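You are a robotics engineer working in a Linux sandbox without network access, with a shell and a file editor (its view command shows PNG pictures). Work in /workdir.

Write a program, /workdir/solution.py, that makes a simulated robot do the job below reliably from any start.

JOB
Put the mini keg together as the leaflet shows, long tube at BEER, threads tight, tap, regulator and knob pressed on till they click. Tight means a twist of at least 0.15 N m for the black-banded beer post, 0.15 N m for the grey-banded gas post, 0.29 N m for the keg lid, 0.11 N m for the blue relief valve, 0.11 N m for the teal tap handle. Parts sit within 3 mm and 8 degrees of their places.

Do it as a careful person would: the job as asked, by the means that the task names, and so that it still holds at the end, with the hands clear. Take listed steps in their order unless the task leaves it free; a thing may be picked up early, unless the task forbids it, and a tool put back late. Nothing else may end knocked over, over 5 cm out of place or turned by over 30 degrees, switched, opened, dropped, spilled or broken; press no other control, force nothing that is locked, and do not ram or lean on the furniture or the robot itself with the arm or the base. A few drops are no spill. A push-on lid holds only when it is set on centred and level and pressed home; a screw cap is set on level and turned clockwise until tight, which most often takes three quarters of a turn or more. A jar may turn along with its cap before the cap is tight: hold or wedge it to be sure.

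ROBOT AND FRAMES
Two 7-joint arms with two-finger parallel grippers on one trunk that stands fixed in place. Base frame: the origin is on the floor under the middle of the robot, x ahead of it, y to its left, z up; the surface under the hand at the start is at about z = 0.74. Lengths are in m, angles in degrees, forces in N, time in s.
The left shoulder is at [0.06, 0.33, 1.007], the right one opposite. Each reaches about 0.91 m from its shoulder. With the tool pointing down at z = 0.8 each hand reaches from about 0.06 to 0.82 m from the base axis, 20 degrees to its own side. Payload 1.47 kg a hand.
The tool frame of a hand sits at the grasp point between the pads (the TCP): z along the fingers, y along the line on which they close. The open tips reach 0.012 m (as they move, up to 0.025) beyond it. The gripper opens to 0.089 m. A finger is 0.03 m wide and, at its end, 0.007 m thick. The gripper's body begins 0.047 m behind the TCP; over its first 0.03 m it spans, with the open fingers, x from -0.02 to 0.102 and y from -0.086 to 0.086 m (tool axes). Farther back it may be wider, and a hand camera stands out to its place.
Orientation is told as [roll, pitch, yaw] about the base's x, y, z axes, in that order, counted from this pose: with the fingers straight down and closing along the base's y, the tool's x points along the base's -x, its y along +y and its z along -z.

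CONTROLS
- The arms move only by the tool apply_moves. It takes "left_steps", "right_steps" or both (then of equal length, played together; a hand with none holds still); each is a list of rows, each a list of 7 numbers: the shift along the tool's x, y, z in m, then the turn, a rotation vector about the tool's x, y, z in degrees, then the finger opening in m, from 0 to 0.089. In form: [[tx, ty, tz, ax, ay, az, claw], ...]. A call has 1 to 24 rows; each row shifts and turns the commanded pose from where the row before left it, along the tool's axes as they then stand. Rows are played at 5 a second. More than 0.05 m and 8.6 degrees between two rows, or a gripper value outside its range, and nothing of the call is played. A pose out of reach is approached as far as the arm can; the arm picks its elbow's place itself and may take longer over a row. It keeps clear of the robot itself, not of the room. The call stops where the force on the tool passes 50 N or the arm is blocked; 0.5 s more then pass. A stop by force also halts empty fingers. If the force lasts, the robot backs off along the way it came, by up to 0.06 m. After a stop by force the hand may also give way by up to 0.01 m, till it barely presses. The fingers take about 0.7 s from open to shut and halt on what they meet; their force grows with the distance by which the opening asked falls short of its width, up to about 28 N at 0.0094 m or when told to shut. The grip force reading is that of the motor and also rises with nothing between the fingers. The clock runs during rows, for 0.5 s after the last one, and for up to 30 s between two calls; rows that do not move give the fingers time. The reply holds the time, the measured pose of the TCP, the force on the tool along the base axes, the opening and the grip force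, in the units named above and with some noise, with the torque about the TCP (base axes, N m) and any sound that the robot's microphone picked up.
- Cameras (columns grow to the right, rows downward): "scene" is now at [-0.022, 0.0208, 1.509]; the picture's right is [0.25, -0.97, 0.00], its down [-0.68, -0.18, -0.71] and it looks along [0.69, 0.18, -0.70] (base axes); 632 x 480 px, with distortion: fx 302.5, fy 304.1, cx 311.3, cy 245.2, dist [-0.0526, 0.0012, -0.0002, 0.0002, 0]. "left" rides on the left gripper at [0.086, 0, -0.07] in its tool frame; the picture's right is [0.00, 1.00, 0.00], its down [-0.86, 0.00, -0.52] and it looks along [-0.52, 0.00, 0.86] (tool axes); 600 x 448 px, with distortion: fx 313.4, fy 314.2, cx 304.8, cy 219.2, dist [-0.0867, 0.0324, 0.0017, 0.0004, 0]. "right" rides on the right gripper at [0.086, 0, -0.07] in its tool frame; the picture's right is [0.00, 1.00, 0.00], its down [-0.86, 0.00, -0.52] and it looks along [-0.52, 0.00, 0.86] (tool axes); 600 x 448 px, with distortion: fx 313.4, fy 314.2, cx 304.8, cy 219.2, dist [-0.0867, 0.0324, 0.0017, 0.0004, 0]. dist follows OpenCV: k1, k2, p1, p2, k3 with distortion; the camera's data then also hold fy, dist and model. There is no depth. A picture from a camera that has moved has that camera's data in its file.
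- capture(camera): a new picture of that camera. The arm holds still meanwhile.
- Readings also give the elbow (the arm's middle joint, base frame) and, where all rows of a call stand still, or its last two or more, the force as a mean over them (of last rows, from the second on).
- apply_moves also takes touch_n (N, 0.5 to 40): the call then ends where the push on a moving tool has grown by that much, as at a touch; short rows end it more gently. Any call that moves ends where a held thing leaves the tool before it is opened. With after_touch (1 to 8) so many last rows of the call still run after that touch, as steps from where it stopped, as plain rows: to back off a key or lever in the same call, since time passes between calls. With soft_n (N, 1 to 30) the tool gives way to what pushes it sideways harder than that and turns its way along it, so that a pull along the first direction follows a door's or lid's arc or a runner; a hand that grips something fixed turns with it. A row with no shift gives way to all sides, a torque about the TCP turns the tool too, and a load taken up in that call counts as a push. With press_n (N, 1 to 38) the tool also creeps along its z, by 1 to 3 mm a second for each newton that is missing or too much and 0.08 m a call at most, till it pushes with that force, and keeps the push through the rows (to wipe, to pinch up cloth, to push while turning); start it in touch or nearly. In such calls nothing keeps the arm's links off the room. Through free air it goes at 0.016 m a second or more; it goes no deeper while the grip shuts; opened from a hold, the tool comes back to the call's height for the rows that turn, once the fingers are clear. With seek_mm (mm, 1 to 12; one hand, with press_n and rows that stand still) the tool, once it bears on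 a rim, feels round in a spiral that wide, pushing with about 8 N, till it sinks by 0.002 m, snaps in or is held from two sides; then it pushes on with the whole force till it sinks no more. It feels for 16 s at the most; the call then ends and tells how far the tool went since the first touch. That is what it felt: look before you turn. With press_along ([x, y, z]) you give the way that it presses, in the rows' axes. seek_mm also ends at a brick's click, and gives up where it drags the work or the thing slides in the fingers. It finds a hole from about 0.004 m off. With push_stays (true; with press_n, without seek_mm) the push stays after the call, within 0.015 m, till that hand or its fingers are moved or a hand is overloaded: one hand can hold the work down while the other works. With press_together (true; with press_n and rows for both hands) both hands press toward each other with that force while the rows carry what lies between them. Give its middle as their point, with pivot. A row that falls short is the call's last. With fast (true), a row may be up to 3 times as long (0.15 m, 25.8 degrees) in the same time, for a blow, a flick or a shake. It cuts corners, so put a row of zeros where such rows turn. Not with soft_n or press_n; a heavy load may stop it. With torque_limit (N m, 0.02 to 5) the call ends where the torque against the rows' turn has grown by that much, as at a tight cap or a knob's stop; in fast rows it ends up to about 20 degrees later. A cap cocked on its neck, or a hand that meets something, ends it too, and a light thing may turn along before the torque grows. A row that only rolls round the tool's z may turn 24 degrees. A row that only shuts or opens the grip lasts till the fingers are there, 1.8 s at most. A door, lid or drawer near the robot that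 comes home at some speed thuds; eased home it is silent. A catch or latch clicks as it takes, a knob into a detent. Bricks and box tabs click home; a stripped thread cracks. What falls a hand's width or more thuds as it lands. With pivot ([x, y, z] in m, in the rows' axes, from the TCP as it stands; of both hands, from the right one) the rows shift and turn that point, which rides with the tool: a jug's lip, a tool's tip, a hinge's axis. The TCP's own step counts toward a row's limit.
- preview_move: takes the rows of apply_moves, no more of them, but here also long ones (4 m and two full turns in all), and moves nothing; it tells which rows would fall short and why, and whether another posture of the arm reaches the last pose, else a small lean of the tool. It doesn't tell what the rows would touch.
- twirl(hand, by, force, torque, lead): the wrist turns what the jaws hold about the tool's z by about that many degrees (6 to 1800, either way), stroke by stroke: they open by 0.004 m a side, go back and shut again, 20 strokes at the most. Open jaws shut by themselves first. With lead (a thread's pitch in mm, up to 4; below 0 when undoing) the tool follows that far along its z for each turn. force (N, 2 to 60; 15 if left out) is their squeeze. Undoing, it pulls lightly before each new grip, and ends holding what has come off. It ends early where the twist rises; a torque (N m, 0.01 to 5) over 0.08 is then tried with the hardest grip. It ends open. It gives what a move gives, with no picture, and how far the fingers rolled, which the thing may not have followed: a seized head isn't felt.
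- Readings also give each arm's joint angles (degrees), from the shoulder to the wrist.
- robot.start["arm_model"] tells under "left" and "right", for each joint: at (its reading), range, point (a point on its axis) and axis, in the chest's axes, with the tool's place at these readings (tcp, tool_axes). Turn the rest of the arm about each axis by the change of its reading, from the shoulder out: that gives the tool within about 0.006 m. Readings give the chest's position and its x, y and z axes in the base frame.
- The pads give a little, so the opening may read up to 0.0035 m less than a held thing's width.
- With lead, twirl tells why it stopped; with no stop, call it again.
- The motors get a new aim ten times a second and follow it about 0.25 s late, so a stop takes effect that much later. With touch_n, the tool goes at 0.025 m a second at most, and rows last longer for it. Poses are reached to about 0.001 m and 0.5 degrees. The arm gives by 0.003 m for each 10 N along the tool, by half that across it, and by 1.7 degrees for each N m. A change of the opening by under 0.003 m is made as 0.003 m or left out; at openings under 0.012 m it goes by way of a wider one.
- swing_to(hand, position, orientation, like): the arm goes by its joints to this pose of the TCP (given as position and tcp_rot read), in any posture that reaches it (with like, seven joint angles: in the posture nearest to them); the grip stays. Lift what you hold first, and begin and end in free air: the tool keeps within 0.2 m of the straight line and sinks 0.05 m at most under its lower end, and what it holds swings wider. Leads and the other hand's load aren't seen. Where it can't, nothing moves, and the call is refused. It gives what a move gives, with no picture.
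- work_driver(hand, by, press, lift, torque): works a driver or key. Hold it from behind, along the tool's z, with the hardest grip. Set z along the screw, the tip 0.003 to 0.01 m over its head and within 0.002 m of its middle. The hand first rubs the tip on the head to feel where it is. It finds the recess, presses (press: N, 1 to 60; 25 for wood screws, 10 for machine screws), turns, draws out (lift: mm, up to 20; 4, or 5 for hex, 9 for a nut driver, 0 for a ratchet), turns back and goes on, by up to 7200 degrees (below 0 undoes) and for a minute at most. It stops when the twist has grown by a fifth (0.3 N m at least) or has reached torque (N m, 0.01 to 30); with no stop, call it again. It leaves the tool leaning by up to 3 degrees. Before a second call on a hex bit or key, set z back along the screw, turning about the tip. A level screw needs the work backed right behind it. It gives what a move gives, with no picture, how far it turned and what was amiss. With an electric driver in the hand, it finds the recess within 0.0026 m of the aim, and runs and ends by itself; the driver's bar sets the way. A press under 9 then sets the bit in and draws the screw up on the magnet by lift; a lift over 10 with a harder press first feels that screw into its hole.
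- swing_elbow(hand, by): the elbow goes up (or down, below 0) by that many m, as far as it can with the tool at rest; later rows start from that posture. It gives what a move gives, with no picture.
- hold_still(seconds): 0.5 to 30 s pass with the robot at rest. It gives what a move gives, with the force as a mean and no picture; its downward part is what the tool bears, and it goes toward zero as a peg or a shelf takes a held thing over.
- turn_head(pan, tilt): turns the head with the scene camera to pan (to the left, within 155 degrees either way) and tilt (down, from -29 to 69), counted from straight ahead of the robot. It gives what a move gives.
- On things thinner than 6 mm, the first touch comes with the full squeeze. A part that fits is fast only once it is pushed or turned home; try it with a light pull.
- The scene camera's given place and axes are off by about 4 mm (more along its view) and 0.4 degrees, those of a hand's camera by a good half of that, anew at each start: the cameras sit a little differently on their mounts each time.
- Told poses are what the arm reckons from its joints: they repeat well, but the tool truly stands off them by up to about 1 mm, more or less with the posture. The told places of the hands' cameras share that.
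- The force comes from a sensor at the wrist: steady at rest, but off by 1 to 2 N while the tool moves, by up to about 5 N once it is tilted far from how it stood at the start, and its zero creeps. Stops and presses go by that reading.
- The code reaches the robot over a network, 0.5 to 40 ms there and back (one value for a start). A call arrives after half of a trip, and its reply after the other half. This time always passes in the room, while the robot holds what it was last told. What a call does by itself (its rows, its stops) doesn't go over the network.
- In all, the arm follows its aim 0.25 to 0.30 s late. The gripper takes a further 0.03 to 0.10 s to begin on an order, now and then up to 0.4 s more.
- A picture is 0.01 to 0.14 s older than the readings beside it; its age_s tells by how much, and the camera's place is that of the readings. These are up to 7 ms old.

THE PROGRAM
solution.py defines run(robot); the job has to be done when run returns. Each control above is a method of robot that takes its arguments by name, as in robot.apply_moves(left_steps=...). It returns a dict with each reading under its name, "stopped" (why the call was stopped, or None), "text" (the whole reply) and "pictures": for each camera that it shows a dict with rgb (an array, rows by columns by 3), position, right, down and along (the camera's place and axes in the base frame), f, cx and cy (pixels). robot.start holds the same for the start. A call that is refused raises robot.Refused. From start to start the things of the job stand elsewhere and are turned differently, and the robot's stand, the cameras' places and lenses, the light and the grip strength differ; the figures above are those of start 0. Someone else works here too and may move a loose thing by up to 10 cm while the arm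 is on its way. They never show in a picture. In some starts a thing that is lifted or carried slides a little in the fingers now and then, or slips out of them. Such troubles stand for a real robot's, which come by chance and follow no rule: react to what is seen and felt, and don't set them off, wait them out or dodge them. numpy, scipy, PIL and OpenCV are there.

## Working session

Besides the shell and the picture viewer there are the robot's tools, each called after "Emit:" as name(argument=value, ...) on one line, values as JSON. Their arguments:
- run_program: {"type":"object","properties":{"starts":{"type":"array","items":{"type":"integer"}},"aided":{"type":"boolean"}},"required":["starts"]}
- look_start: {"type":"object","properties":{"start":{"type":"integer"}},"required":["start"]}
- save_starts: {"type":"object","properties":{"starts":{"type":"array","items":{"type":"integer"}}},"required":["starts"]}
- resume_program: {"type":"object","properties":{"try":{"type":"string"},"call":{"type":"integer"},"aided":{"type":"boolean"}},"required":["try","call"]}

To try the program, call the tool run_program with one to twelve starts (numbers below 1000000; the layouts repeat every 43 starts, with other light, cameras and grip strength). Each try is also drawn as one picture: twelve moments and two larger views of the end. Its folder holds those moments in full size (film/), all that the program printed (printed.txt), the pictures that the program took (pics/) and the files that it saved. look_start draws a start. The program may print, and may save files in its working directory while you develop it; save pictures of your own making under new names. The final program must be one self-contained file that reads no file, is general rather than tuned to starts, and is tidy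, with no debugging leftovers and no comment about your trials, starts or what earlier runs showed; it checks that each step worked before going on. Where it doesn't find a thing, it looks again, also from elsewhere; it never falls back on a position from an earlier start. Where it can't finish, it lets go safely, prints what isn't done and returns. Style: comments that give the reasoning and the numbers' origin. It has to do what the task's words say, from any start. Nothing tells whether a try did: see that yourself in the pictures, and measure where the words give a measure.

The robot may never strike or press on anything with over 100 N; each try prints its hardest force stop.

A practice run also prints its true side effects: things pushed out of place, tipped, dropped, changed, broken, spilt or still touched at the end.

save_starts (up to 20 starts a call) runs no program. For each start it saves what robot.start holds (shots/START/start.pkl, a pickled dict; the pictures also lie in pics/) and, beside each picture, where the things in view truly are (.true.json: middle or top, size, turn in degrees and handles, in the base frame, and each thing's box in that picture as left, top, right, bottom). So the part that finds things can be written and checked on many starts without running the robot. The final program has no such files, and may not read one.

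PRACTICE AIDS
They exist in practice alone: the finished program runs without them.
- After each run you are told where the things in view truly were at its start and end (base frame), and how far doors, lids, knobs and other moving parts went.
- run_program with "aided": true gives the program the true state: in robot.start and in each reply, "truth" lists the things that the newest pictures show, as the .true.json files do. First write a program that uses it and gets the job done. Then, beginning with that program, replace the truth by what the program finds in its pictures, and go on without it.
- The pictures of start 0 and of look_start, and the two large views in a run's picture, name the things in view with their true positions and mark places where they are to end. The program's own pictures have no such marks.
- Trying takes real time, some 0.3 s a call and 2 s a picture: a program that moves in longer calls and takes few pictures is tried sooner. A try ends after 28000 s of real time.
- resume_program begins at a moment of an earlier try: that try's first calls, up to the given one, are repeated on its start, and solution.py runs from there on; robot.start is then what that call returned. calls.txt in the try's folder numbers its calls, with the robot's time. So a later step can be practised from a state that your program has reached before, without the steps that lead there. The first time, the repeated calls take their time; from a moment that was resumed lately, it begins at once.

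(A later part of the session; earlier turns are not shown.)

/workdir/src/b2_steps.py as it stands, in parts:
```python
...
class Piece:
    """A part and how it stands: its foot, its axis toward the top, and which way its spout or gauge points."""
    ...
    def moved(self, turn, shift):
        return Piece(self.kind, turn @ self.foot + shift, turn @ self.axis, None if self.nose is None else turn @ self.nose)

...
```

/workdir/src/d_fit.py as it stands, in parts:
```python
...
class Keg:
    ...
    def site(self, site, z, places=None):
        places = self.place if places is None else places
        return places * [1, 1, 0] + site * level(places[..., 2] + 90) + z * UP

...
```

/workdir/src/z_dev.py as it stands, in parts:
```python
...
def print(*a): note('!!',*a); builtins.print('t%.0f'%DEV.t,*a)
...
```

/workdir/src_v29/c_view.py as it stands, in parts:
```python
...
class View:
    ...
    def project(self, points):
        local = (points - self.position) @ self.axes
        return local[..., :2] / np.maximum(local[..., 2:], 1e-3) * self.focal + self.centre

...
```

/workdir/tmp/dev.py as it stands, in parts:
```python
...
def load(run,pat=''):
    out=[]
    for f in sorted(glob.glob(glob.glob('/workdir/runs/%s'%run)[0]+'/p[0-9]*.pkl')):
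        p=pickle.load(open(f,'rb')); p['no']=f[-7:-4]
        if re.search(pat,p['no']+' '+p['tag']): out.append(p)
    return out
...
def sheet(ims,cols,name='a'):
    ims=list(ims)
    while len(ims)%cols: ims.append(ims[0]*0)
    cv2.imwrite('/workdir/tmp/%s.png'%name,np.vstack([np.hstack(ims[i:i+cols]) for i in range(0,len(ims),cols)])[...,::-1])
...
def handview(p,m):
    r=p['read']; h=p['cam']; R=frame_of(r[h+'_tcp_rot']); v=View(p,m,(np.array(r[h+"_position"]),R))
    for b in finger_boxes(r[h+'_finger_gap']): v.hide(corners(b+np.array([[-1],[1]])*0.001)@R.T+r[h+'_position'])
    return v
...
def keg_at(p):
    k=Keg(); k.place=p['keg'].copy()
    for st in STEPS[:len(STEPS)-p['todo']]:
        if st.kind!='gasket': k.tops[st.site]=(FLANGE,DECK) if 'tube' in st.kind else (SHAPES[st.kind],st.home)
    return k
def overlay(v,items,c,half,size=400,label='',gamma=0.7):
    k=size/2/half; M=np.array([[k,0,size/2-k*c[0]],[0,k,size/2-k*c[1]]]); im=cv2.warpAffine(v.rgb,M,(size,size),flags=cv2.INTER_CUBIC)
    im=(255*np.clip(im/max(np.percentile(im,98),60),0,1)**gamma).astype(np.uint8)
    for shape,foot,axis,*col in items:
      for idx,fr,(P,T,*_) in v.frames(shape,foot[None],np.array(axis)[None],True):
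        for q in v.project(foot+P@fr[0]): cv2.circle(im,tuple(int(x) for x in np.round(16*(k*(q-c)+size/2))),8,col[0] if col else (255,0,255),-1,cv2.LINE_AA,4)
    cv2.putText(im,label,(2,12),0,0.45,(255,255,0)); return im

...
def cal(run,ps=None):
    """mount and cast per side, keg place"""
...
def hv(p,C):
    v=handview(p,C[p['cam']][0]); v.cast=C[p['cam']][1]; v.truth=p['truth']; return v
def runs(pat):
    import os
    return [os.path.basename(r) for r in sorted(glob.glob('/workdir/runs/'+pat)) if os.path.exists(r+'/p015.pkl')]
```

```bash
cd /workdir; awk '/== plan gasket/{f=1} /== plan lid/{f=0} f' runs/030_start4/log.txt | grep -v "pic \|swing_elbow\| fly " | cut -c1-190 | head -90
```

```text
== plan gasket right cost 3.0 tilt 0 width 10 pick [ 0.3501  0.0185  0.7663 60.      0.    ] place [ 0.5082  0.0202  0.9423 37.5     0.    ]
      confirm err [ 0.4 -0.6  0. ] nose None moved 1.0
#196 t378.1 r descend n9 touch_=5.0 0.3517 0.0183 0.7659 h60.1 t-0.1 F-0.3,0.0,0.5  g22.9/0 q3=4 q7=-8 
#197 t379.0 r grasp n1  0.3517 0.0183 0.7658 h60.1 t-0.1 F-0.3,0.4,0.5  g9.6/28 q3=4 q7=-8 
#198 t379.9 r rise n2  0.3514 0.0185 0.8016 h60.0 t-0.1 F-0.4,0.4,0.0  g9.6/28 q3=4 q7=-8 
      sight: in hand moved [-1.2  0.   0. ] lean -1.0 0.0 keg moved [0. 0.] site [ 0.9 -0.6] true-believed [ 1.1 -0.1  0.8] tilt 1
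#201 t385.3 r set_on n8  0.5103 0.0198 0.9472 h37.6 t-0.9 F-0.2,0.5,0.3  g9.6/28 q3=1 q7=0 
#202 t387.0 r lower n6 touch_=7.0 0.5108 0.0207 0.9413 h37.6 t-0.6 F-0.7,-1.5,5.2  g9.6/28 q3=-3 q7=-0 
      SET True aim err [-0.7 -0.2] foot z 0.9154
#203 t388.4 r release n1  0.5106 0.0208 0.9414 h37.6 t-0.5 F-0.4,0.1,0.5  g19.7/0 q3=-3 q7=-0 
#204 t389.3 r rise n2  0.5102 0.0204 0.9714 h37.6 t-0.9 F-0.4,-0.1,0.2  g19.7/0 q3=-2 q7=-0 
      keg [0.5232 0.0012 0.1137] err [0.2 0.2] yaw -90.0
      TRUE [ 0.8 -0.2 -3. ] tilt 19 yaw 147.0
NOT HOME gasket [ 0.8 -0.2 -3. ] 19
      CHECK gasket [0. 0. 0.] [1.   0.03]
#208 t400.3 r lower n19 touch_=7.0 0.5213 0.0009 0.9385 h105.1 t-0.1 F-4.8,-1.0,1.4  g49.6/3 q3=-4 q7=-70 row 15: 
#209 t402.4 r press n8 press_=10.0 0.5222 0.0015 0.9305 h105.0 t-0.1 F-5.3,-2.1,6.1 T-0.05,-0.09,0.01 g49.6/3 q3=-4 q7=-70 
#210 t403.3 r press n2  0.5219 0.0014 0.9306 h105.1 t-0.0 F-2.4,0.4,3.5 T-0.03,-0.11,0.01 g49.3/2 q3=-4 q7=-70 
#211 t404.8 r rise n2  0.5223 0.0006 0.9581 h105.0 t-0.1 F-0.8,0.1,0.0  g51.6/0 q3=-4 q7=-70 
      FINISH gasket False
      keg [0.523  0.001  0.1137] err [0. 0.] yaw -90.0
      TRUE [ 2.  1. -4.] tilt 20 yaw 149.0
!! NOT HOME gasket [ 2.  1. -4.] 20
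      CHECK gasket [ 3.8  1.3 16. ] [1.   0.06]
#215 t415.5 r descend n10 touch_=5.0 0.5037 -0.0057 0.9416 h108.5 t-0.0 F-0.3,0.0,0.3  g28.1/0 q3=-5 q7=-73 
#216 t416.6 r grasp n1  0.5034 -0.0055 0.9415 h108.5 t0.0 F-1.3,0.5,0.0  g10.4/28 q3=-5 q7=-73 
#217 t417.6 r rise n2  0.5035 -0.0059 0.9759 h108.5 t-0.1 F-0.7,0.2,-0.3  g10.4/28 q3=-5 q7=-73 
      sight: in hand moved [-0.8  0.   0.3] lean 16.4 0.0 keg moved [ 0.4 -0.6] site [0.2 0.3] true-believed [ -0.7  -1.7 -17.8] tilt 19
!! gasket: it has tipped in the fingers
#221 t425.6 r lower n18 touch_=2.5 0.5037 -0.0054 0.9415 h108.7 t0.2 F-0.1,0.2,0.2  g10.4/28 q3=-3 q7=-73 row 18: 
#222 t426.5 r release n1  0.5037 -0.0054 0.9414 h108.7 t0.2 F0.0,0.1,0.0  g19.1/0 q3=-3 q7=-73 
#223 t427.4 r rise n2  0.5037 -0.0050 0.9759 h108.7 t0.2 F0.2,0.0,-0.4  g19.1/0 q3=-3 q7=-73 
#224 t428.3 r let_go n1  0.5037 -0.0050 0.9759 h108.7 t0.2 F-0.1,-0.2,0.1  g31.3/0 q3=-3 q7=-73 
#225 t429.2 r rise n2  0.5038 -0.0050 1.0155 h108.7 t0.2 F-0.5,0.2,-0.8  g31.3/0 q3=-3 q7=-73 
      keg [0.5233 0.0011 0.1437] err [0.3 0.1] yaw -90.0
      TRUE [ 1.7  0.9 -2. ] tilt 18 yaw 148.0
!! NOT HOME gasket [ 1.7  0.9 -2. ] 18
      CHECK gasket [0. 0. 0.] [1.   0.06]
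#229 t442.7 r lower n19 touch_=7.0 0.5235 0.0013 0.9320 h120.2 t20.1 F-1.4,-0.2,5.9  g51.6/2 q3=-8 q7=-104 
#230 t444.8 r press n8 press_=10.0 0.5236 0.0018 0.9311 h120.2 t20.1 F-2.1,-1.1,9.6 T0.00,-0.17,0.05 g52.5/3 q3=-8 q7=-104 
#231 t445.7 r press n2  0.5235 0.0017 0.9315 h120.3 t19.9 F-1.7,-0.2,7.2 T0.01,-0.14,0.04 g51.9/2 q3=-7 q7=-104 
#232 t447.1 r press n2  0.5244 0.0004 0.9319 h119.8 t19.9 F1.0,-0.1,2.7 T0.03,-0.19,0.00 g53.1/6 q3=-8 q7=-103 row 2: the held thing left the tool
#233 t447.9 r rise n2  0.5240 0.0004 0.9618 h119.8 t19.9 F-0.7,-0.1,0.7  g50.8/0 q3=-7 q7=-102 row 2: the held thing left the tool
      FINISH gasket True
      keg [0.5232 0.0007 0.0537] err [ 0.2 -0.3] yaw -90.0
      TRUE [ 1.8  0.3 -4. ] tilt 21 yaw 146.0
!! NOT HOME gasket [ 1.8  0.3 -4. ] 21
      CHECK gasket [ 3.9 -0.7 16. ] [1.  0.1]
#237 t458.4 r descend n9 touch_=5.0 0.5031 0.0043 0.9416 h80.0 t-0.1 F-0.3,0.2,0.2  g28.1/0 q3=-2 q7=-43 
#238 t459.5 r grasp n1  0.5025 0.0047 0.9415 h80.1 t0.0 F-1.9,2.3,0.0  g10.7/28 q3=-2 q7=-43 
#239 t460.4 r rise n2  0.5030 0.0037 0.9762 h79.9 t-0.1 F-0.2,0.3,-0.4  g10.7/28 q3=-2 q7=-43 
      sight: in hand moved [-1.9  0.  -0.5] lean 27.0 0.0 keg moved [ 0.1 -0.3] site [0.3 0.3] true-believed [  0.1  -1.4 -19.7] tilt 19
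!! gasket: it has tipped in the fingers
#243 t468.2 r lower n18 touch_=2.5 0.5034 0.0053 0.9417 h80.0 t-0.1 F-0.3,0.5,0.9  g10.4/28 q3=-0 q7=-43 row 18: 
#244 t469.1 r release n1  0.5033 0.0052 0.9416 h80.0 t-0.1 F-0.2,0.1,0.4  g19.1/0 q3=-0 q7=-43 
#245 t470.0 r rise n2  0.5038 0.0046 0.9769 h80.0 t-0.1 F0.0,0.4,0.2  g19.1/0 q3=-0 q7=-43 
#246 t471.0 r let_go n1  0.5037 0.0046 0.9767 h80.0 t-0.1 F-0.2,0.3,0.0  g31.3/0 q3=-0 q7=-43 
#247 t471.9 r rise n2  0.5035 0.0045 1.0165 h79.9 t-0.1 F0.0,-0.1,0.2  g31.3/0 q3=0 q7=-43 
      keg [0.5231 0.0009 0.0537] err [ 0.1 -0.1] yaw -90.0
      TRUE [ 1.9  0.1 -4. ] tilt 21 yaw 144.0
!! NOT HOME gasket [ 1.9  0.1 -4. ] 21
      CHECK gasket [ 3.9 -0.7 16. ] [1.   0.13]
#251 t482.0 r descend n10 touch_=5.0 0.5031 0.0047 0.9417 h80.1 t0.1 F-0.4,0.2,0.4  g28.1/0 q3=2 q7=-42 
#252 t482.9 r grasp n1  0.5027 0.0052 0.9417 h80.1 t0.1 F-1.3,1.2,0.5  g10.4/28 q3=2 q7=-43 
#253 t483.8 r rise n2  0.5030 0.0037 0.9774 h80.1 t0.0 F-0.2,0.0,0.5  g10.4/28 q3=2 q7=-43 
      sight: in hand moved [0. 0. 0.] lean 0.0 0.0 keg moved [ 0.1 -0.3] site [0.3 0.4] true-believed [  0.1  -1.2 -19.6] tilt 20
#256 t488.0 r set_on n8  0.5008 0.0050 0.9473 h80.1 t0.1 F1.4,0.0,-0.2  g10.4/28 q3=-0 q7=-43 
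#257 t489.5 r lower n5 touch_=7.0 0.5005 0.0055 0.9410 h80.1 t0.1 F1.3,-1.1,5.5  g10.4/28 q3=-0 q7=-43 
      SET True aim err [ 0.2 -0.9] foot z 0.9154
#258 t490.9 r release n1  0.5005 0.0054 0.9408 h80.1 t0.1 F-0.2,0.2,0.5  g19.1/0 q3=-0 q7=-43 
#259 t491.8 r rise n2  0.5001 0.0052 0.9727 h80.1 t0.0 F-0.5,-0.1,0.1  g19.1/0 q3=0 q7=-43 
      FINISH gasket False
      keg [0.5231 0.0011 0.0537] err [0.1 0.1] yaw -90.0
      TRUE [ 0.9 -0.1 -2. ] tilt 15 yaw 142.0
!! NOT HOME gasket [ 0.9 -0.1 -2. ] 15
      CHECK gasket [0. 0. 0.] [1. 0.]
!! gasket: there is no room to press on it
#262 t497.9 r let_go n1  0.4622 0.0010 1.0354 h0.1 t19.9 F-0.5,0.4,-0.4  g11.9/0 q3=3 q7=52 
#263 t499.0 r rise n3  0.4626 0.0009 1.0754 h0.1 t19.9 F-0.1,0.0,-1.1  g11.9/0 q3=3 q7=50 
      keg [0.5232 0.001  0.0537] err [ 0.2 -0. ] yaw -90.0
      TRUE [ 0.8  0.  -2. ] tilt 15 yaw 142.0
!! NOT HOME gasket [ 0.8  0.  -2. ] 15
      CHECK gasket [0. 0. 0.] [1.   0.01]
#267 t509.5 r lower n19 touch_=7.0 0.5228 0.0009 0.9423 h119.9 t19.9 F-0.4,-0.2,1.0  g50.8/0 q3=-5 q7=-102 row 15: 
#268 t511.6 r press n8 press_=10.0 0.5228 0.0017 0.9383 h119.8 t19.9 F-3.6,-2.0,10.1 T-0.18,0.05,-0.02 g51.9/3 q3=-5 q7=-102 
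#269 t512.5 r press n2  0.5226 0.0012 0.9386 h119.9 t20.0 F-2.0,0.1,5.6 T-0.06,-0.08,-0.01 g51.3/1 q3=-5 q7=-102 
#270 t513.3 r rise n2  0.5231 -0.0001 0.9654 h119.8 t20.1 F-0.5,-0.7,1.5  g50.8/0 q3=-5 q7=-101 row 2: the held thing left the tool
      FINISH gasket False
      keg [0.523  0.001  0.1737] err [-0. -0.] yaw -90.0
      TRUE [ 1. -1. -2.] tilt 15 yaw 141.0
```

```bash
cd /workdir; cat > tmp/t59.py <<'EOF'
exec(open('/workdir/tmp/dev.py').read())
ims=[]
for run in sys.argv[1:]:
    C=cal(run)
    for p in load(run,'sight gasket|view_keg gasket'):
        v=hv(p,C); k=keg_at(p); t=[t for t in p['truth'] if t['name']=='lid gasket']; it=[]
        if p['held']:
            kind,foot,axis,nose=p['held']; pc=Piece(kind,foot,axis,nose).moved(v.hand[1],v.hand[0]); it=[(pc.shape,pc.foot,pc.axis,(0,255,0))]
        ims.append(overlay(v,it,v.project(pc.middle if it else k.site(0,0.91)),130 if it else 50,260,run[4:]+' '+p['no']+' t%d'%(t[0]['tilt'] if t else -1),0.7))
sheet(ims[:25],5)
EOF
python3 tmp/t59.py 030_start4 030_start26
```

```text
(no output)
```

View /workdir/tmp/a.png

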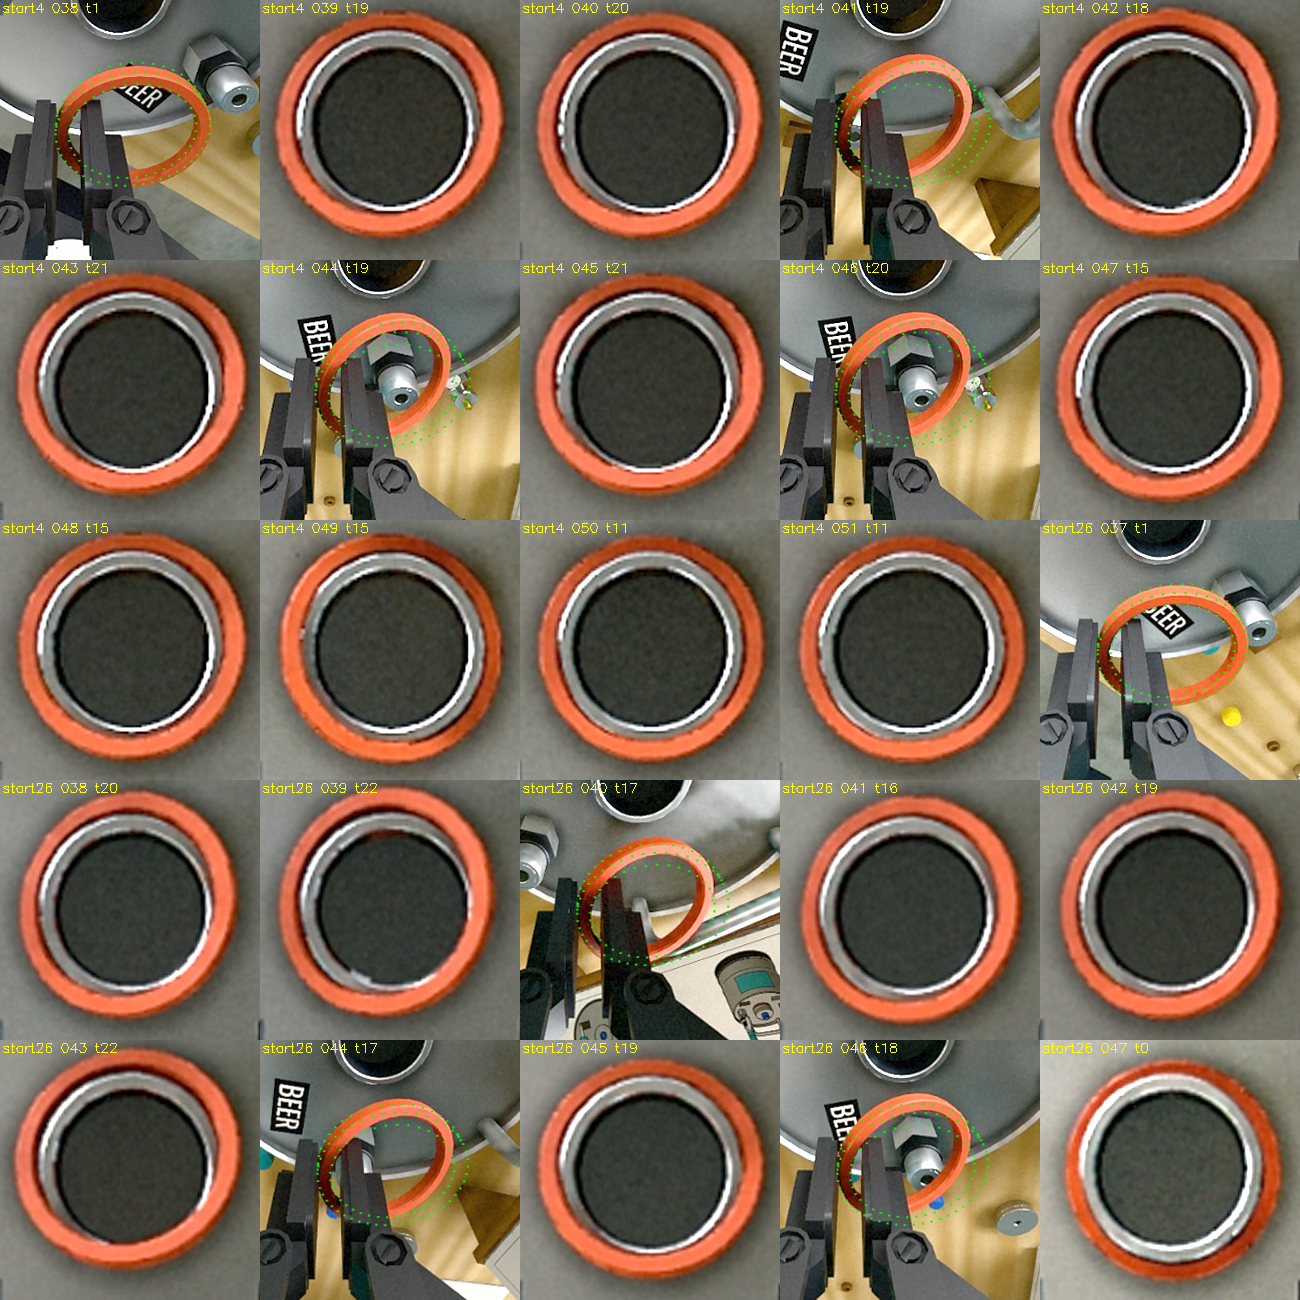

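```bash
cd /workdir; for f in $(grep -l "plan gasket.*width 58" runs/*/log.txt); do echo "--- $f"; awk '/== plan gasket/{f=1} /== plan lid/{f=0} f' $f | grep -v "pic \|swing_elbow\| fly \|confirm\| rise \|descend\|approach\|keg \[" | cut -c1-170 | head -14; done | head -150
```

```text
--- runs/025_start13/log.txt
== plan gasket left cost 1.6 tilt 0 width 58 pick [  0.468   -0.107    0.7622 330.       0.    ] place [  0.6002   0.0506   0.9232 330.       0.    ]
#38 t58.0 l grasp n1  0.4686 -0.1069 0.7621 h-29.9 t0.0 F0.0,0.2,0.9  g56.0/1 q3=14 q7=25 
      sight: in hand moved [0. 0. 0.] lean -0.0 0.0 keg moved [ 0.  -0.8] site [ 0.2 -0.1] 
#42 t64.5 l set_on n8  0.6002 0.0494 0.9441 h-30.1 t0.0 F0.4,0.1,0.5  g55.2/0 q3=11 q7=1 
#43 t67.5 l lower n12 touch_=7.0 0.6004 0.0497 0.9233 h-30.1 t0.1 F0.3,0.2,0.7  g55.2/0 q3=11 q7=1 
      SET True aim err [-0.1 -0.1] foot z 0.9012
#44 t68.6 l release n1  0.6004 0.0497 0.9233 h-30.1 t0.1 F0.1,-0.1,0.5  g68.0/0 q3=11 q7=1 
      CHECK gasket [0.  0.5 0. ] 0.40
#50 t78.0 l grasp n1  0.6009 0.0499 0.9313 h-30.1 t0.1 F2.6,1.4,0.4  g46.5/28 q3=10 q7=1 
#51 t81.2 l make_room n13  0.5842 0.0213 0.9310 h-29.9 t-0.1 F2.2,7.6,0.3  g46.5/27 q3=11 q7=4 
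#52 t82.2 l make_room n2  0.5841 0.0213 0.9309 h-29.9 t-0.1 F2.6,7.8,1.6  g46.5/28 q3=11 q7=4 
#53 t83.9 l release n1  0.5840 0.0213 0.9309 h-30.0 t-0.1 F0.3,-0.1,0.3  g56.3/0 q3=11 q7=4 
#60 t94.2 l grasp n1  0.5720 0.3509 0.7758 h15.2 t-0.0 F0.3,-0.2,0.9  g26.3/28 q3=-8 q7=9 
#64 t105.0 l exp n3  0.4300 -0.0880 0.8153 h-37.6 t55.0 F-0.4,0.5,0.8  g85.7/0 q3=108 q7=80 
--- runs/025_start19/log.txt
== plan gasket left cost 1.7 tilt 0 width 58 pick [  0.417    0.093    0.7622 292.5      0.    ] place [  0.5502  -0.0992   0.9232 322.5      0.    ]
#37 t56.6 l grasp n1  0.4175 0.0933 0.7624 h-67.4 t-0.1 F-0.1,-0.1,-0.3  g56.0/1 q3=-14 q7=-39 
      sight: in hand moved [0. 0. 0.] lean -0.0 -0.0 keg moved [ 0.4 -0.4] site [ 0.1 -0.1] 
#41 t63.1 l set_on n8  0.5514 -0.0995 0.9446 h-37.4 t-0.0 F0.0,-0.1,-0.3  g55.2/0 q3=-13 q7=-1 
#42 t66.0 l lower n12 touch_=7.0 0.5511 -0.0991 0.9228 h-37.4 t-0.0 F0.0,-0.3,-0.3  g55.2/0 q3=-13 q7=-1 
      SET True aim err [-0.   0.6] foot z 0.9004
#43 t67.0 l release n1  0.5511 -0.0991 0.9228 h-37.4 t-0.0 F0.0,-0.2,-0.4  g68.0/0 q3=-13 q7=-1 
      CHECK gasket [ 0. -1.  0.] 0.43
#49 t76.7 l grasp n1  0.5489 -0.0987 0.9312 h-45.0 t-0.2 F0.2,0.4,-0.3  g46.8/28 q3=-12 q7=-8 
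#50 t79.9 l make_room n13  0.5827 -0.0970 0.9341 h-45.1 t-1.0 F-12.7,6.2,4.1  g46.0/26 q3=-12 q7=-10 
#51 t80.8 l make_room n2  0.5830 -0.0975 0.9328 h-45.1 t-0.8 F-12.4,6.5,4.8  g46.0/25 q3=-12 q7=-10 
#52 t82.3 l release n1  0.5840 -0.0976 0.9319 h-45.1 t-0.8 F0.0,-0.2,-0.4  g56.0/0 q3=-12 q7=-10 
#59 t93.5 l grasp n1  0.4072 -0.1041 0.7775 h-135.1 t-10.2 F-0.1,0.0,0.0  g26.8/28 q3=-3 q7=-72 
#62 t100.9 l exp n3  0.3803 0.0210 0.8138 h-82.0 t44.9 F-0.2,-0.3,-0.8  g85.2/0 q3=-11 q7=-138 
--- runs/025_start25/log.txt
== plan gasket left cost 1.8 tilt 0 width 58 pick [  0.449    0.272    0.7622 322.5      0.    ] place [  0.5505   0.0011   0.9232 322.5      0.    ]
#39 t59.7 l grasp n1  0.4488 0.2724 0.7618 h-37.6 t-0.0 F0.1,0.1,1.4  g55.3/0 q3=-25 q7=-37 
      sight: in hand moved [0. 0. 0.] lean -0.0 0.0 keg moved [ 0.4 -0.4] site [ 0.1 -0.2] 
#43 t66.5 l set_on n8  0.5521 0.0006 0.9438 h-37.5 t-0.0 F0.1,0.0,0.1  g55.3/0 q3=-14 q7=-8 
#44 t69.4 l lower n12 touch_=7.0 0.5525 0.0006 0.9220 h-37.5 t0.1 F-0.1,0.1,0.5  g55.3/0 q3=-14 q7=-8 
      SET True aim err [-0.5  1. ] foot z 0.9002
#45 t70.4 l release n1  0.5525 0.0006 0.9219 h-37.5 t0.1 F0.0,0.0,0.1  g68.0/0 q3=-14 q7=-8 
      CHECK gasket [0. 0. 0.] 0.42
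#51 t79.8 l grasp n1  0.5502 0.0003 0.9310 h-37.3 t-0.1 F-2.4,-1.9,0.3  g46.4/28 q3=-16 q7=-8 
#52 t83.0 l make_room n13  0.5820 -0.0129 0.9388 h-37.2 t-0.9 F-13.0,9.7,11.5  g46.1/26 q3=-15 q7=-9 
#53 t83.9 l make_room n2  0.5825 -0.0132 0.9386 h-37.1 t-0.6 F-12.9,10.4,12.9  g46.1/27 q3=-15 q7=-9 
#54 t86.0 l release n1  0.5798 -0.0114 0.9361 h-37.0 t-1.8 F0.0,0.0,-0.2  g55.9/0 q3=-15 q7=-9 
#61 t96.9 l grasp n1  0.5953 0.3835 0.7760 h67.5 t-0.0 F-0.3,0.1,0.1  g27.2/28 q3=-34 q7=44 
#65 t107.0 l exp n3  0.3801 -0.1989 0.8149 h-52.9 t55.0 F0.1,-0.1,0.3  g85.2/0 q3=22 q7=150 
--- runs/025_start3/log.txt
== plan gasket right cost 1.9 tilt 0 width 58 pick [ 0.385   0.221   0.7622 37.5     0.    ] place [ 0.5503  0.0506  0.9232 37.5     0.    ]
#40 t65.3 r grasp n1  0.3846 0.2213 0.7622 h37.6 t-0.1 F-0.1,0.2,0.1  g55.7/1 q3=21 q7=33 
      sight: in hand moved [0. 0. 0.] lean -0.0 0.0 keg moved [0.4 0. ] site [0.1 0.1] 
#44 t71.9 r set_on n8  0.5510 0.0500 0.9438 h37.6 t-0.1 F-0.3,0.3,0.0  g54.7/0 q3=19 q7=6 
#45 t74.9 r lower n12 touch_=7.0 0.5509 0.0503 0.9221 h37.6 t0.0 F-0.1,-0.1,0.7  g55.2/0 q3=19 q7=6 
      SET True aim err [-0.  -0.4] foot z 0.8999
#46 t75.8 r release n1  0.5508 0.0503 0.9220 h37.6 t-0.1 F-0.1,-0.1,0.2  g68.1/0 q3=19 q7=6 
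      CHECK gasket [0.5 1.  0. ] 0.43
#52 t85.4 r grasp n1  0.5505 0.0504 0.9312 h37.2 t-0.2 F0.3,-0.1,0.0  g46.5/28 q3=18 q7=6 
#53 t88.5 r make_room n13  0.5330 0.0267 0.9424 h37.5 t1.3 F6.3,12.8,6.9  g46.5/28 q3=19 q7=4 
#54 t89.5 r make_room n2  0.5332 0.0274 0.9419 h37.6 t1.5 F6.3,13.5,8.3  g46.5/27 q3=19 q7=4 
#55 t91.6 r release n1  0.5338 0.0309 0.9409 h37.9 t2.0 F0.1,0.3,-0.1  g55.9/0 q3=19 q7=4 
#63 t105.4 l grasp n1  0.7648 0.4006 0.7755 h7.6 t-0.0 F-0.1,0.2,-0.8  g26.9/28 q3=-28 q7=-8 
#67 t115.4 l exp n3  0.3798 -0.0499 0.8165 h-38.9 t55.2 F-0.4,-0.5,-0.7  g84.9/0 q3=112 q7=66 
--- runs/026_start13/log.txt
== plan gasket left cost 1.6 tilt 0 width 58 pick [  0.468   -0.107    0.7622 330.       0.    ] place [  0.6002   0.0507   0.9232 330.       0.    ]
#38 t58.6 l grasp n1  0.4683 -0.1074 0.7627 h-30.1 t-0.1 F0.8,0.8,1.7  g52.4/1 q3=14 q7=25 
      sight: in hand moved [0. 0. 0.] lean 0.0 -0.0 keg moved [ 0.4 -0.4] site [-0.  -0.3] 
#42 t65.2 l set_on n8  0.6001 0.0499 0.9445 h-30.1 t-0.1 F0.5,0.1,0.4  g52.1/0 q3=12 q7=1 
#43 t68.1 l lower n12 touch_=7.0 0.6005 0.0498 0.9226 h-30.1 t-0.1 F0.2,0.1,0.4  g52.1/0 q3=11 q7=1 
      SET True aim err [-0.2 -0.2] foot z 0.8999
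#44 t69.2 l release n1  0.6005 0.0498 0.9226 h-30.1 t-0.1 F0.4,0.1,0.5  g68.0/0 q3=11 q7=1 
      CHECK gasket [0. 0. 2.] 0.41
#50 t78.7 l grasp n1  0.6003 0.0503 0.9311 h-30.2 t0.1 F0.7,-3.3,0.5  g46.5/28 q3=11 q7=0 
#51 t80.4 l make_room n6  0.6004 0.0504 0.9311 h-30.3 t-0.2 F3.1,-4.9,-8.5  g46.5/28 q3=11 q7=0 
#52 t83.4 l make_room n12  0.5842 0.0247 0.9319 h-29.7 t-0.5 F4.7,4.7,-7.4  g46.5/28 q3=11 q7=4 
#53 t84.9 l make_room n5  0.5841 0.0247 0.9319 h-29.7 t-0.3 F-0.5,7.1,3.2  g46.5/28 q3=11 q7=4 
#54 t86.3 l release n1  0.5841 0.0248 0.9318 h-29.8 t-0.3 F0.6,0.5,0.4  g56.0/0 q3=11 q7=4 
#61 t96.5 l grasp n1  0.5712 0.3511 0.7752 h14.8 t-0.1 F0.3,0.1,0.6  g26.3/28 q3=-7 q7=8 
--- runs/026_start19/log.txt
== plan gasket right cost 1.9 tilt 0 width 58 pick [ 0.417   0.093   0.7622 22.5     0.    ] place [ 0.5501 -0.0993  0.9232 22.5     0.    ]
#38 t61.5 r grasp n1  0.4174 0.0932 0.7629 h22.5 t0.0 F0.3,-0.2,0.7  g51.6/1 q3=48 q7=55 
      sight: in hand moved [0. 0. 0.] lean 0.0 0.0 keg moved [0.4 0. ] site [0.2 0.1] 
#43 t69.5 r set_on n8  0.5506 -0.0993 0.9448 h22.5 t-0.0 F0.0,-0.2,0.2  g50.8/0 q3=6 q7=4 
#44 t72.5 r lower n12 touch_=7.0 0.5506 -0.0992 0.9230 h22.5 t-0.0 F0.1,-0.1,0.0  g50.8/0 q3=6 q7=4 
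      SET True aim err [0.6 0.1] foot z 0.9001
#45 t73.5 r release n1  0.5506 -0.0992 0.9229 h22.5 t-0.0 F0.1,-0.2,0.0  g68.0/0 q3=6 q7=4 
      CHECK gasket [ 1. -1.  0.] 0.44
#51 t82.9 r grasp n1  0.5488 -0.1008 0.9315 h30.0 t-0.1 F-0.1,-2.8,0.3  g46.4/28 q3=4 q7=-4 
#52 t84.7 r make_room n6  0.5481 -0.1018 0.9316 h29.7 t-0.3 F5.7,-1.2,-10.4  g46.4/27 q3=4 q7=-4 
#53 t87.7 r make_room n12  0.5798 -0.0928 0.9430 h30.5 t-0.4 F-14.6,1.7,9.5  g46.4/27 q3=5 q7=-6 
#54 t89.2 r make_room n5  0.5783 -0.0919 0.9357 h30.6 t-0.7 F-16.8,2.3,10.4  g46.4/27 q3=5 q7=-6 
#55 t91.5 r release n1  0.5741 -0.0898 0.9322 h30.6 t-1.4 F0.3,0.1,0.0  g56.0/0 q3=5 q7=-5 
#64 t108.0 l grasp n1  0.4064 -0.1044 0.7784 h-172.6 t-19.9 F0.2,-0.2,-0.6  g24.0/29 q3=23 q7=-79 
--- runs/026_start25/log.txt
== plan gasket left cost 2.0 tilt -5 width 58 pick [  0.4488   0.2721   0.7635 322.5     -5.    ] place [  0.5503   0.0011   0.9245 322.5     -5.    ]
#39 t60.5 l grasp n1  0.4489 0.2724 0.7641 h-37.6 t-5.1 F-0.3,0.1,2.2  g50.3/1 q3=-16 q7=-29 
      sight: in hand moved [0. 0. 0.] lean -0.0 0.0 keg moved [ 0.4 -0.4] site [ 0.1 -0.2] 
#43 t67.3 l set_on n8  0.5517 0.0005 0.9460 h-37.6 t-5.1 F0.0,-0.1,0.1  g50.0/0 q3=-6 q7=-5 
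#44 t70.2 l lower n12 touch_=7.0 0.5519 0.0003 0.9240 h-37.6 t-5.2 F-0.1,0.3,0.8  g50.0/0 q3=-6 q7=-5 
      SET True aim err [-0.6  0.5] foot z 0.8999
#45 t71.2 l release n1  0.5518 0.0003 0.9240 h-37.6 t-5.2 F0.0,0.1,0.2  g68.0/0 q3=-6 q7=-5 
      CHECK gasket [0. 0. 0.] 0.42
#51 t80.6 l grasp n1  0.5501 0.0007 0.9308 h-37.2 t-0.1 F-2.3,-1.8,0.5  g46.4/28 q3=-6 q7=-5 
#52 t82.4 l make_room n6  0.5500 0.0007 0.9308 h-37.2 t-0.4 F1.8,-4.6,-9.3  g46.4/28 q3=-6 q7=-5 
#53 t85.3 l make_room n12  0.5828 -0.0125 0.9434 h-37.4 t-0.3 F-11.1,9.4,9.5  g46.1/27 q3=-8 q7=-7 
#54 t86.9 l make_room n5  0.5823 -0.0127 0.9379 h-37.4 t-0.3 F-12.7,10.2,12.4  g46.1/26 q3=-8 q7=-7 
#55 t88.8 l release n1  0.5795 -0.0106 0.9351 h-37.3 t-1.1 F0.0,0.0,0.0  g55.9/0 q3=-8 q7=-7 
#62 t99.2 l grasp n1  0.5955 0.3834 0.7757 h67.4 t-0.0 F-0.2,0.0,0.2  g27.2/28 q3=-28 q7=47 
--- runs/026_start3/log.txt
== plan gasket right cost 1.9 tilt 0 width 58 pick [ 0.385   0.221   0.7622 37.5     0.    ] place [ 0.5503  0.0504  0.9232 37.5     0.    ]
#40 t65.3 r grasp n1  0.3859 0.2216 0.7625 h37.3 t0.0 F0.6,0.2,2.3  g52.4/1 q3=17 q7=31 
      sight: in hand moved [0. 0. 0.] lean -0.0 0.0 keg moved [0. 0.] site [0.3 0.2] 
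#44 t71.9 r set_on n8  0.5508 0.0512 0.9447 h37.7 t-0.0 F-0.2,0.1,0.0  g52.0/0 q3=15 q7=5 
#45 t74.8 r lower n12 touch_=7.0 0.5515 0.0517 0.9227 h37.7 t-0.0 F0.0,0.3,0.0  g52.0/0 q3=14 q7=5 
      SET True aim err [-0.8  0.3] foot z 0.9002
#46 t76.0 r release n1  0.5515 0.0517 0.9227 h37.7 t-0.0 F-0.1,0.3,0.0  g68.1/0 q3=14 q7=5 
      CHECK gasket [0.5 0.5 0. ] 0.45
#52 t85.5 r grasp n1  0.5507 0.0505 0.9314 h37.4 t0.0 F-1.0,-2.1,0.5  g46.5/27 q3=14 q7=5 
#53 t87.3 r make_room n6  0.5509 0.0505 0.9315 h37.2 t-0.1 F1.5,-1.4,-15.3  g46.5/28 q3=14 q7=5 
#54 t90.2 r make_room n12  0.5326 0.0271 0.9459 h37.6 t1.7 F4.2,10.2,-1.6  g46.0/27 q3=14 q7=2 
#55 t91.8 r make_room n5  0.5340 0.0287 0.9447 h37.7 t2.3 F6.6,11.7,4.6  g46.0/27 q3=14 q7=3 
#56 t93.4 r release n1  0.5337 0.0285 0.9452 h37.8 t2.4 F0.1,0.1,-0.2  g55.9/0 q3=14 q7=2 
#65 t108.8 l grasp n1  0.7652 0.3998 0.7754 h7.5 t0.1 F0.0,0.6,-0.1  g26.9/28 q3=1 q7=2 
```

```bash
cd /workdir; cat > tmp/t60.py <<'EOF'
exec(open('/workdir/tmp/dev.py').read())
ims=[]
for run in runs('025*')+runs('026*'):
    ps=load(run); out=[]
    for p in ps[14:]:
        t=[t for t in p['truth'] or [] if t['name']=='lid gasket']
        if t and t[0]['centre'][2]>0.8:
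            out.append('%s %s z%.3f t%d'%(p['no'],p['tag'],t[0]['centre'][2],t[0]['tilt']))
            if len(out)<=2:
                v=handview(p,p['mount']); ims.append(overlay(v,[],v.project(np.array(t[0]['centre'])),170 if len(out)==1 else 60,300,run+' '+out[-1][-10:],0.7))
    print(run,out[:4])
sheet(ims[:16],4)
EOF
python3 tmp/t60.py; grep -n "gasket" src_v24/*.py | cut -c1-220 | head -20
```

```text
025_start13 []
025_start19 []
025_start25 []
025_start3 []
026_start13 []
026_start19 []
026_start25 []
026_start3 []
src_v24/b1_shape.py:123:    "gasket": Shape([(6, 29, 29, "red")], (24, 24), ring=True),
src_v24/b2_steps.py:20:    Step("gasket", MIDDLE, 0.916, 0.915, 0.900),
src_v24/b2_steps.py:31:# keg's rim, and the tubes hang by their flanges. The gasket is taken by its wall, so it stays round.
src_v24/b2_steps.py:33:         "beer post": (25, 10.5), "gasket": (9.5, 1), "lid": (58, 5), "valve": (21, 7.5), "tap": (27, 18),
src_v24/b2_steps.py:37:WALL = 24.2 * MM  # from the gasket's middle to the middle between two flat pads on its wall
src_v24/b3_hand.py:91:        foot = np.array([aside, WALL if kind == "gasket" else 0, tip_depth(self.width)]) - back @ UP * height
src_v24/f_plan.py:72:            if piece.kind != "gasket" or abs(tilt) <= 10:
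src_v24/f_plan.py:101:        held_up = 0.004 if "tube" in step.kind else 0.002 if step.kind == "gasket" else 0
src_v24/g_job.py:156:        if step.kind != "gasket":
src_v24/z_dev.py:6:NAMES={'long dip tube':'long tube','short dip tube':'short tube','poppet':'poppet','grey-banded gas post':'gas post','black-banded beer post':'beer post','lid gasket':'gasket','keg lid':'lid','blue relTraceback (most recent call last):
  File "/workdir/tmp/t60.py", line 12, in <module>
    sheet(ims[:16],4)
    ~~~~~^^^^^^^^^^^^
  File "<string>", line 26, in sheet
    return _nx.concatenate(arrs, 0, dtype=dtype, casting=casting)
           ~~~~~~~~~~~~~~~^^^^^^^^^^^^^^^^^^^^^^^^^^^^^^^^^^^^^^^
ValueError: need at least one array to concatenate
```

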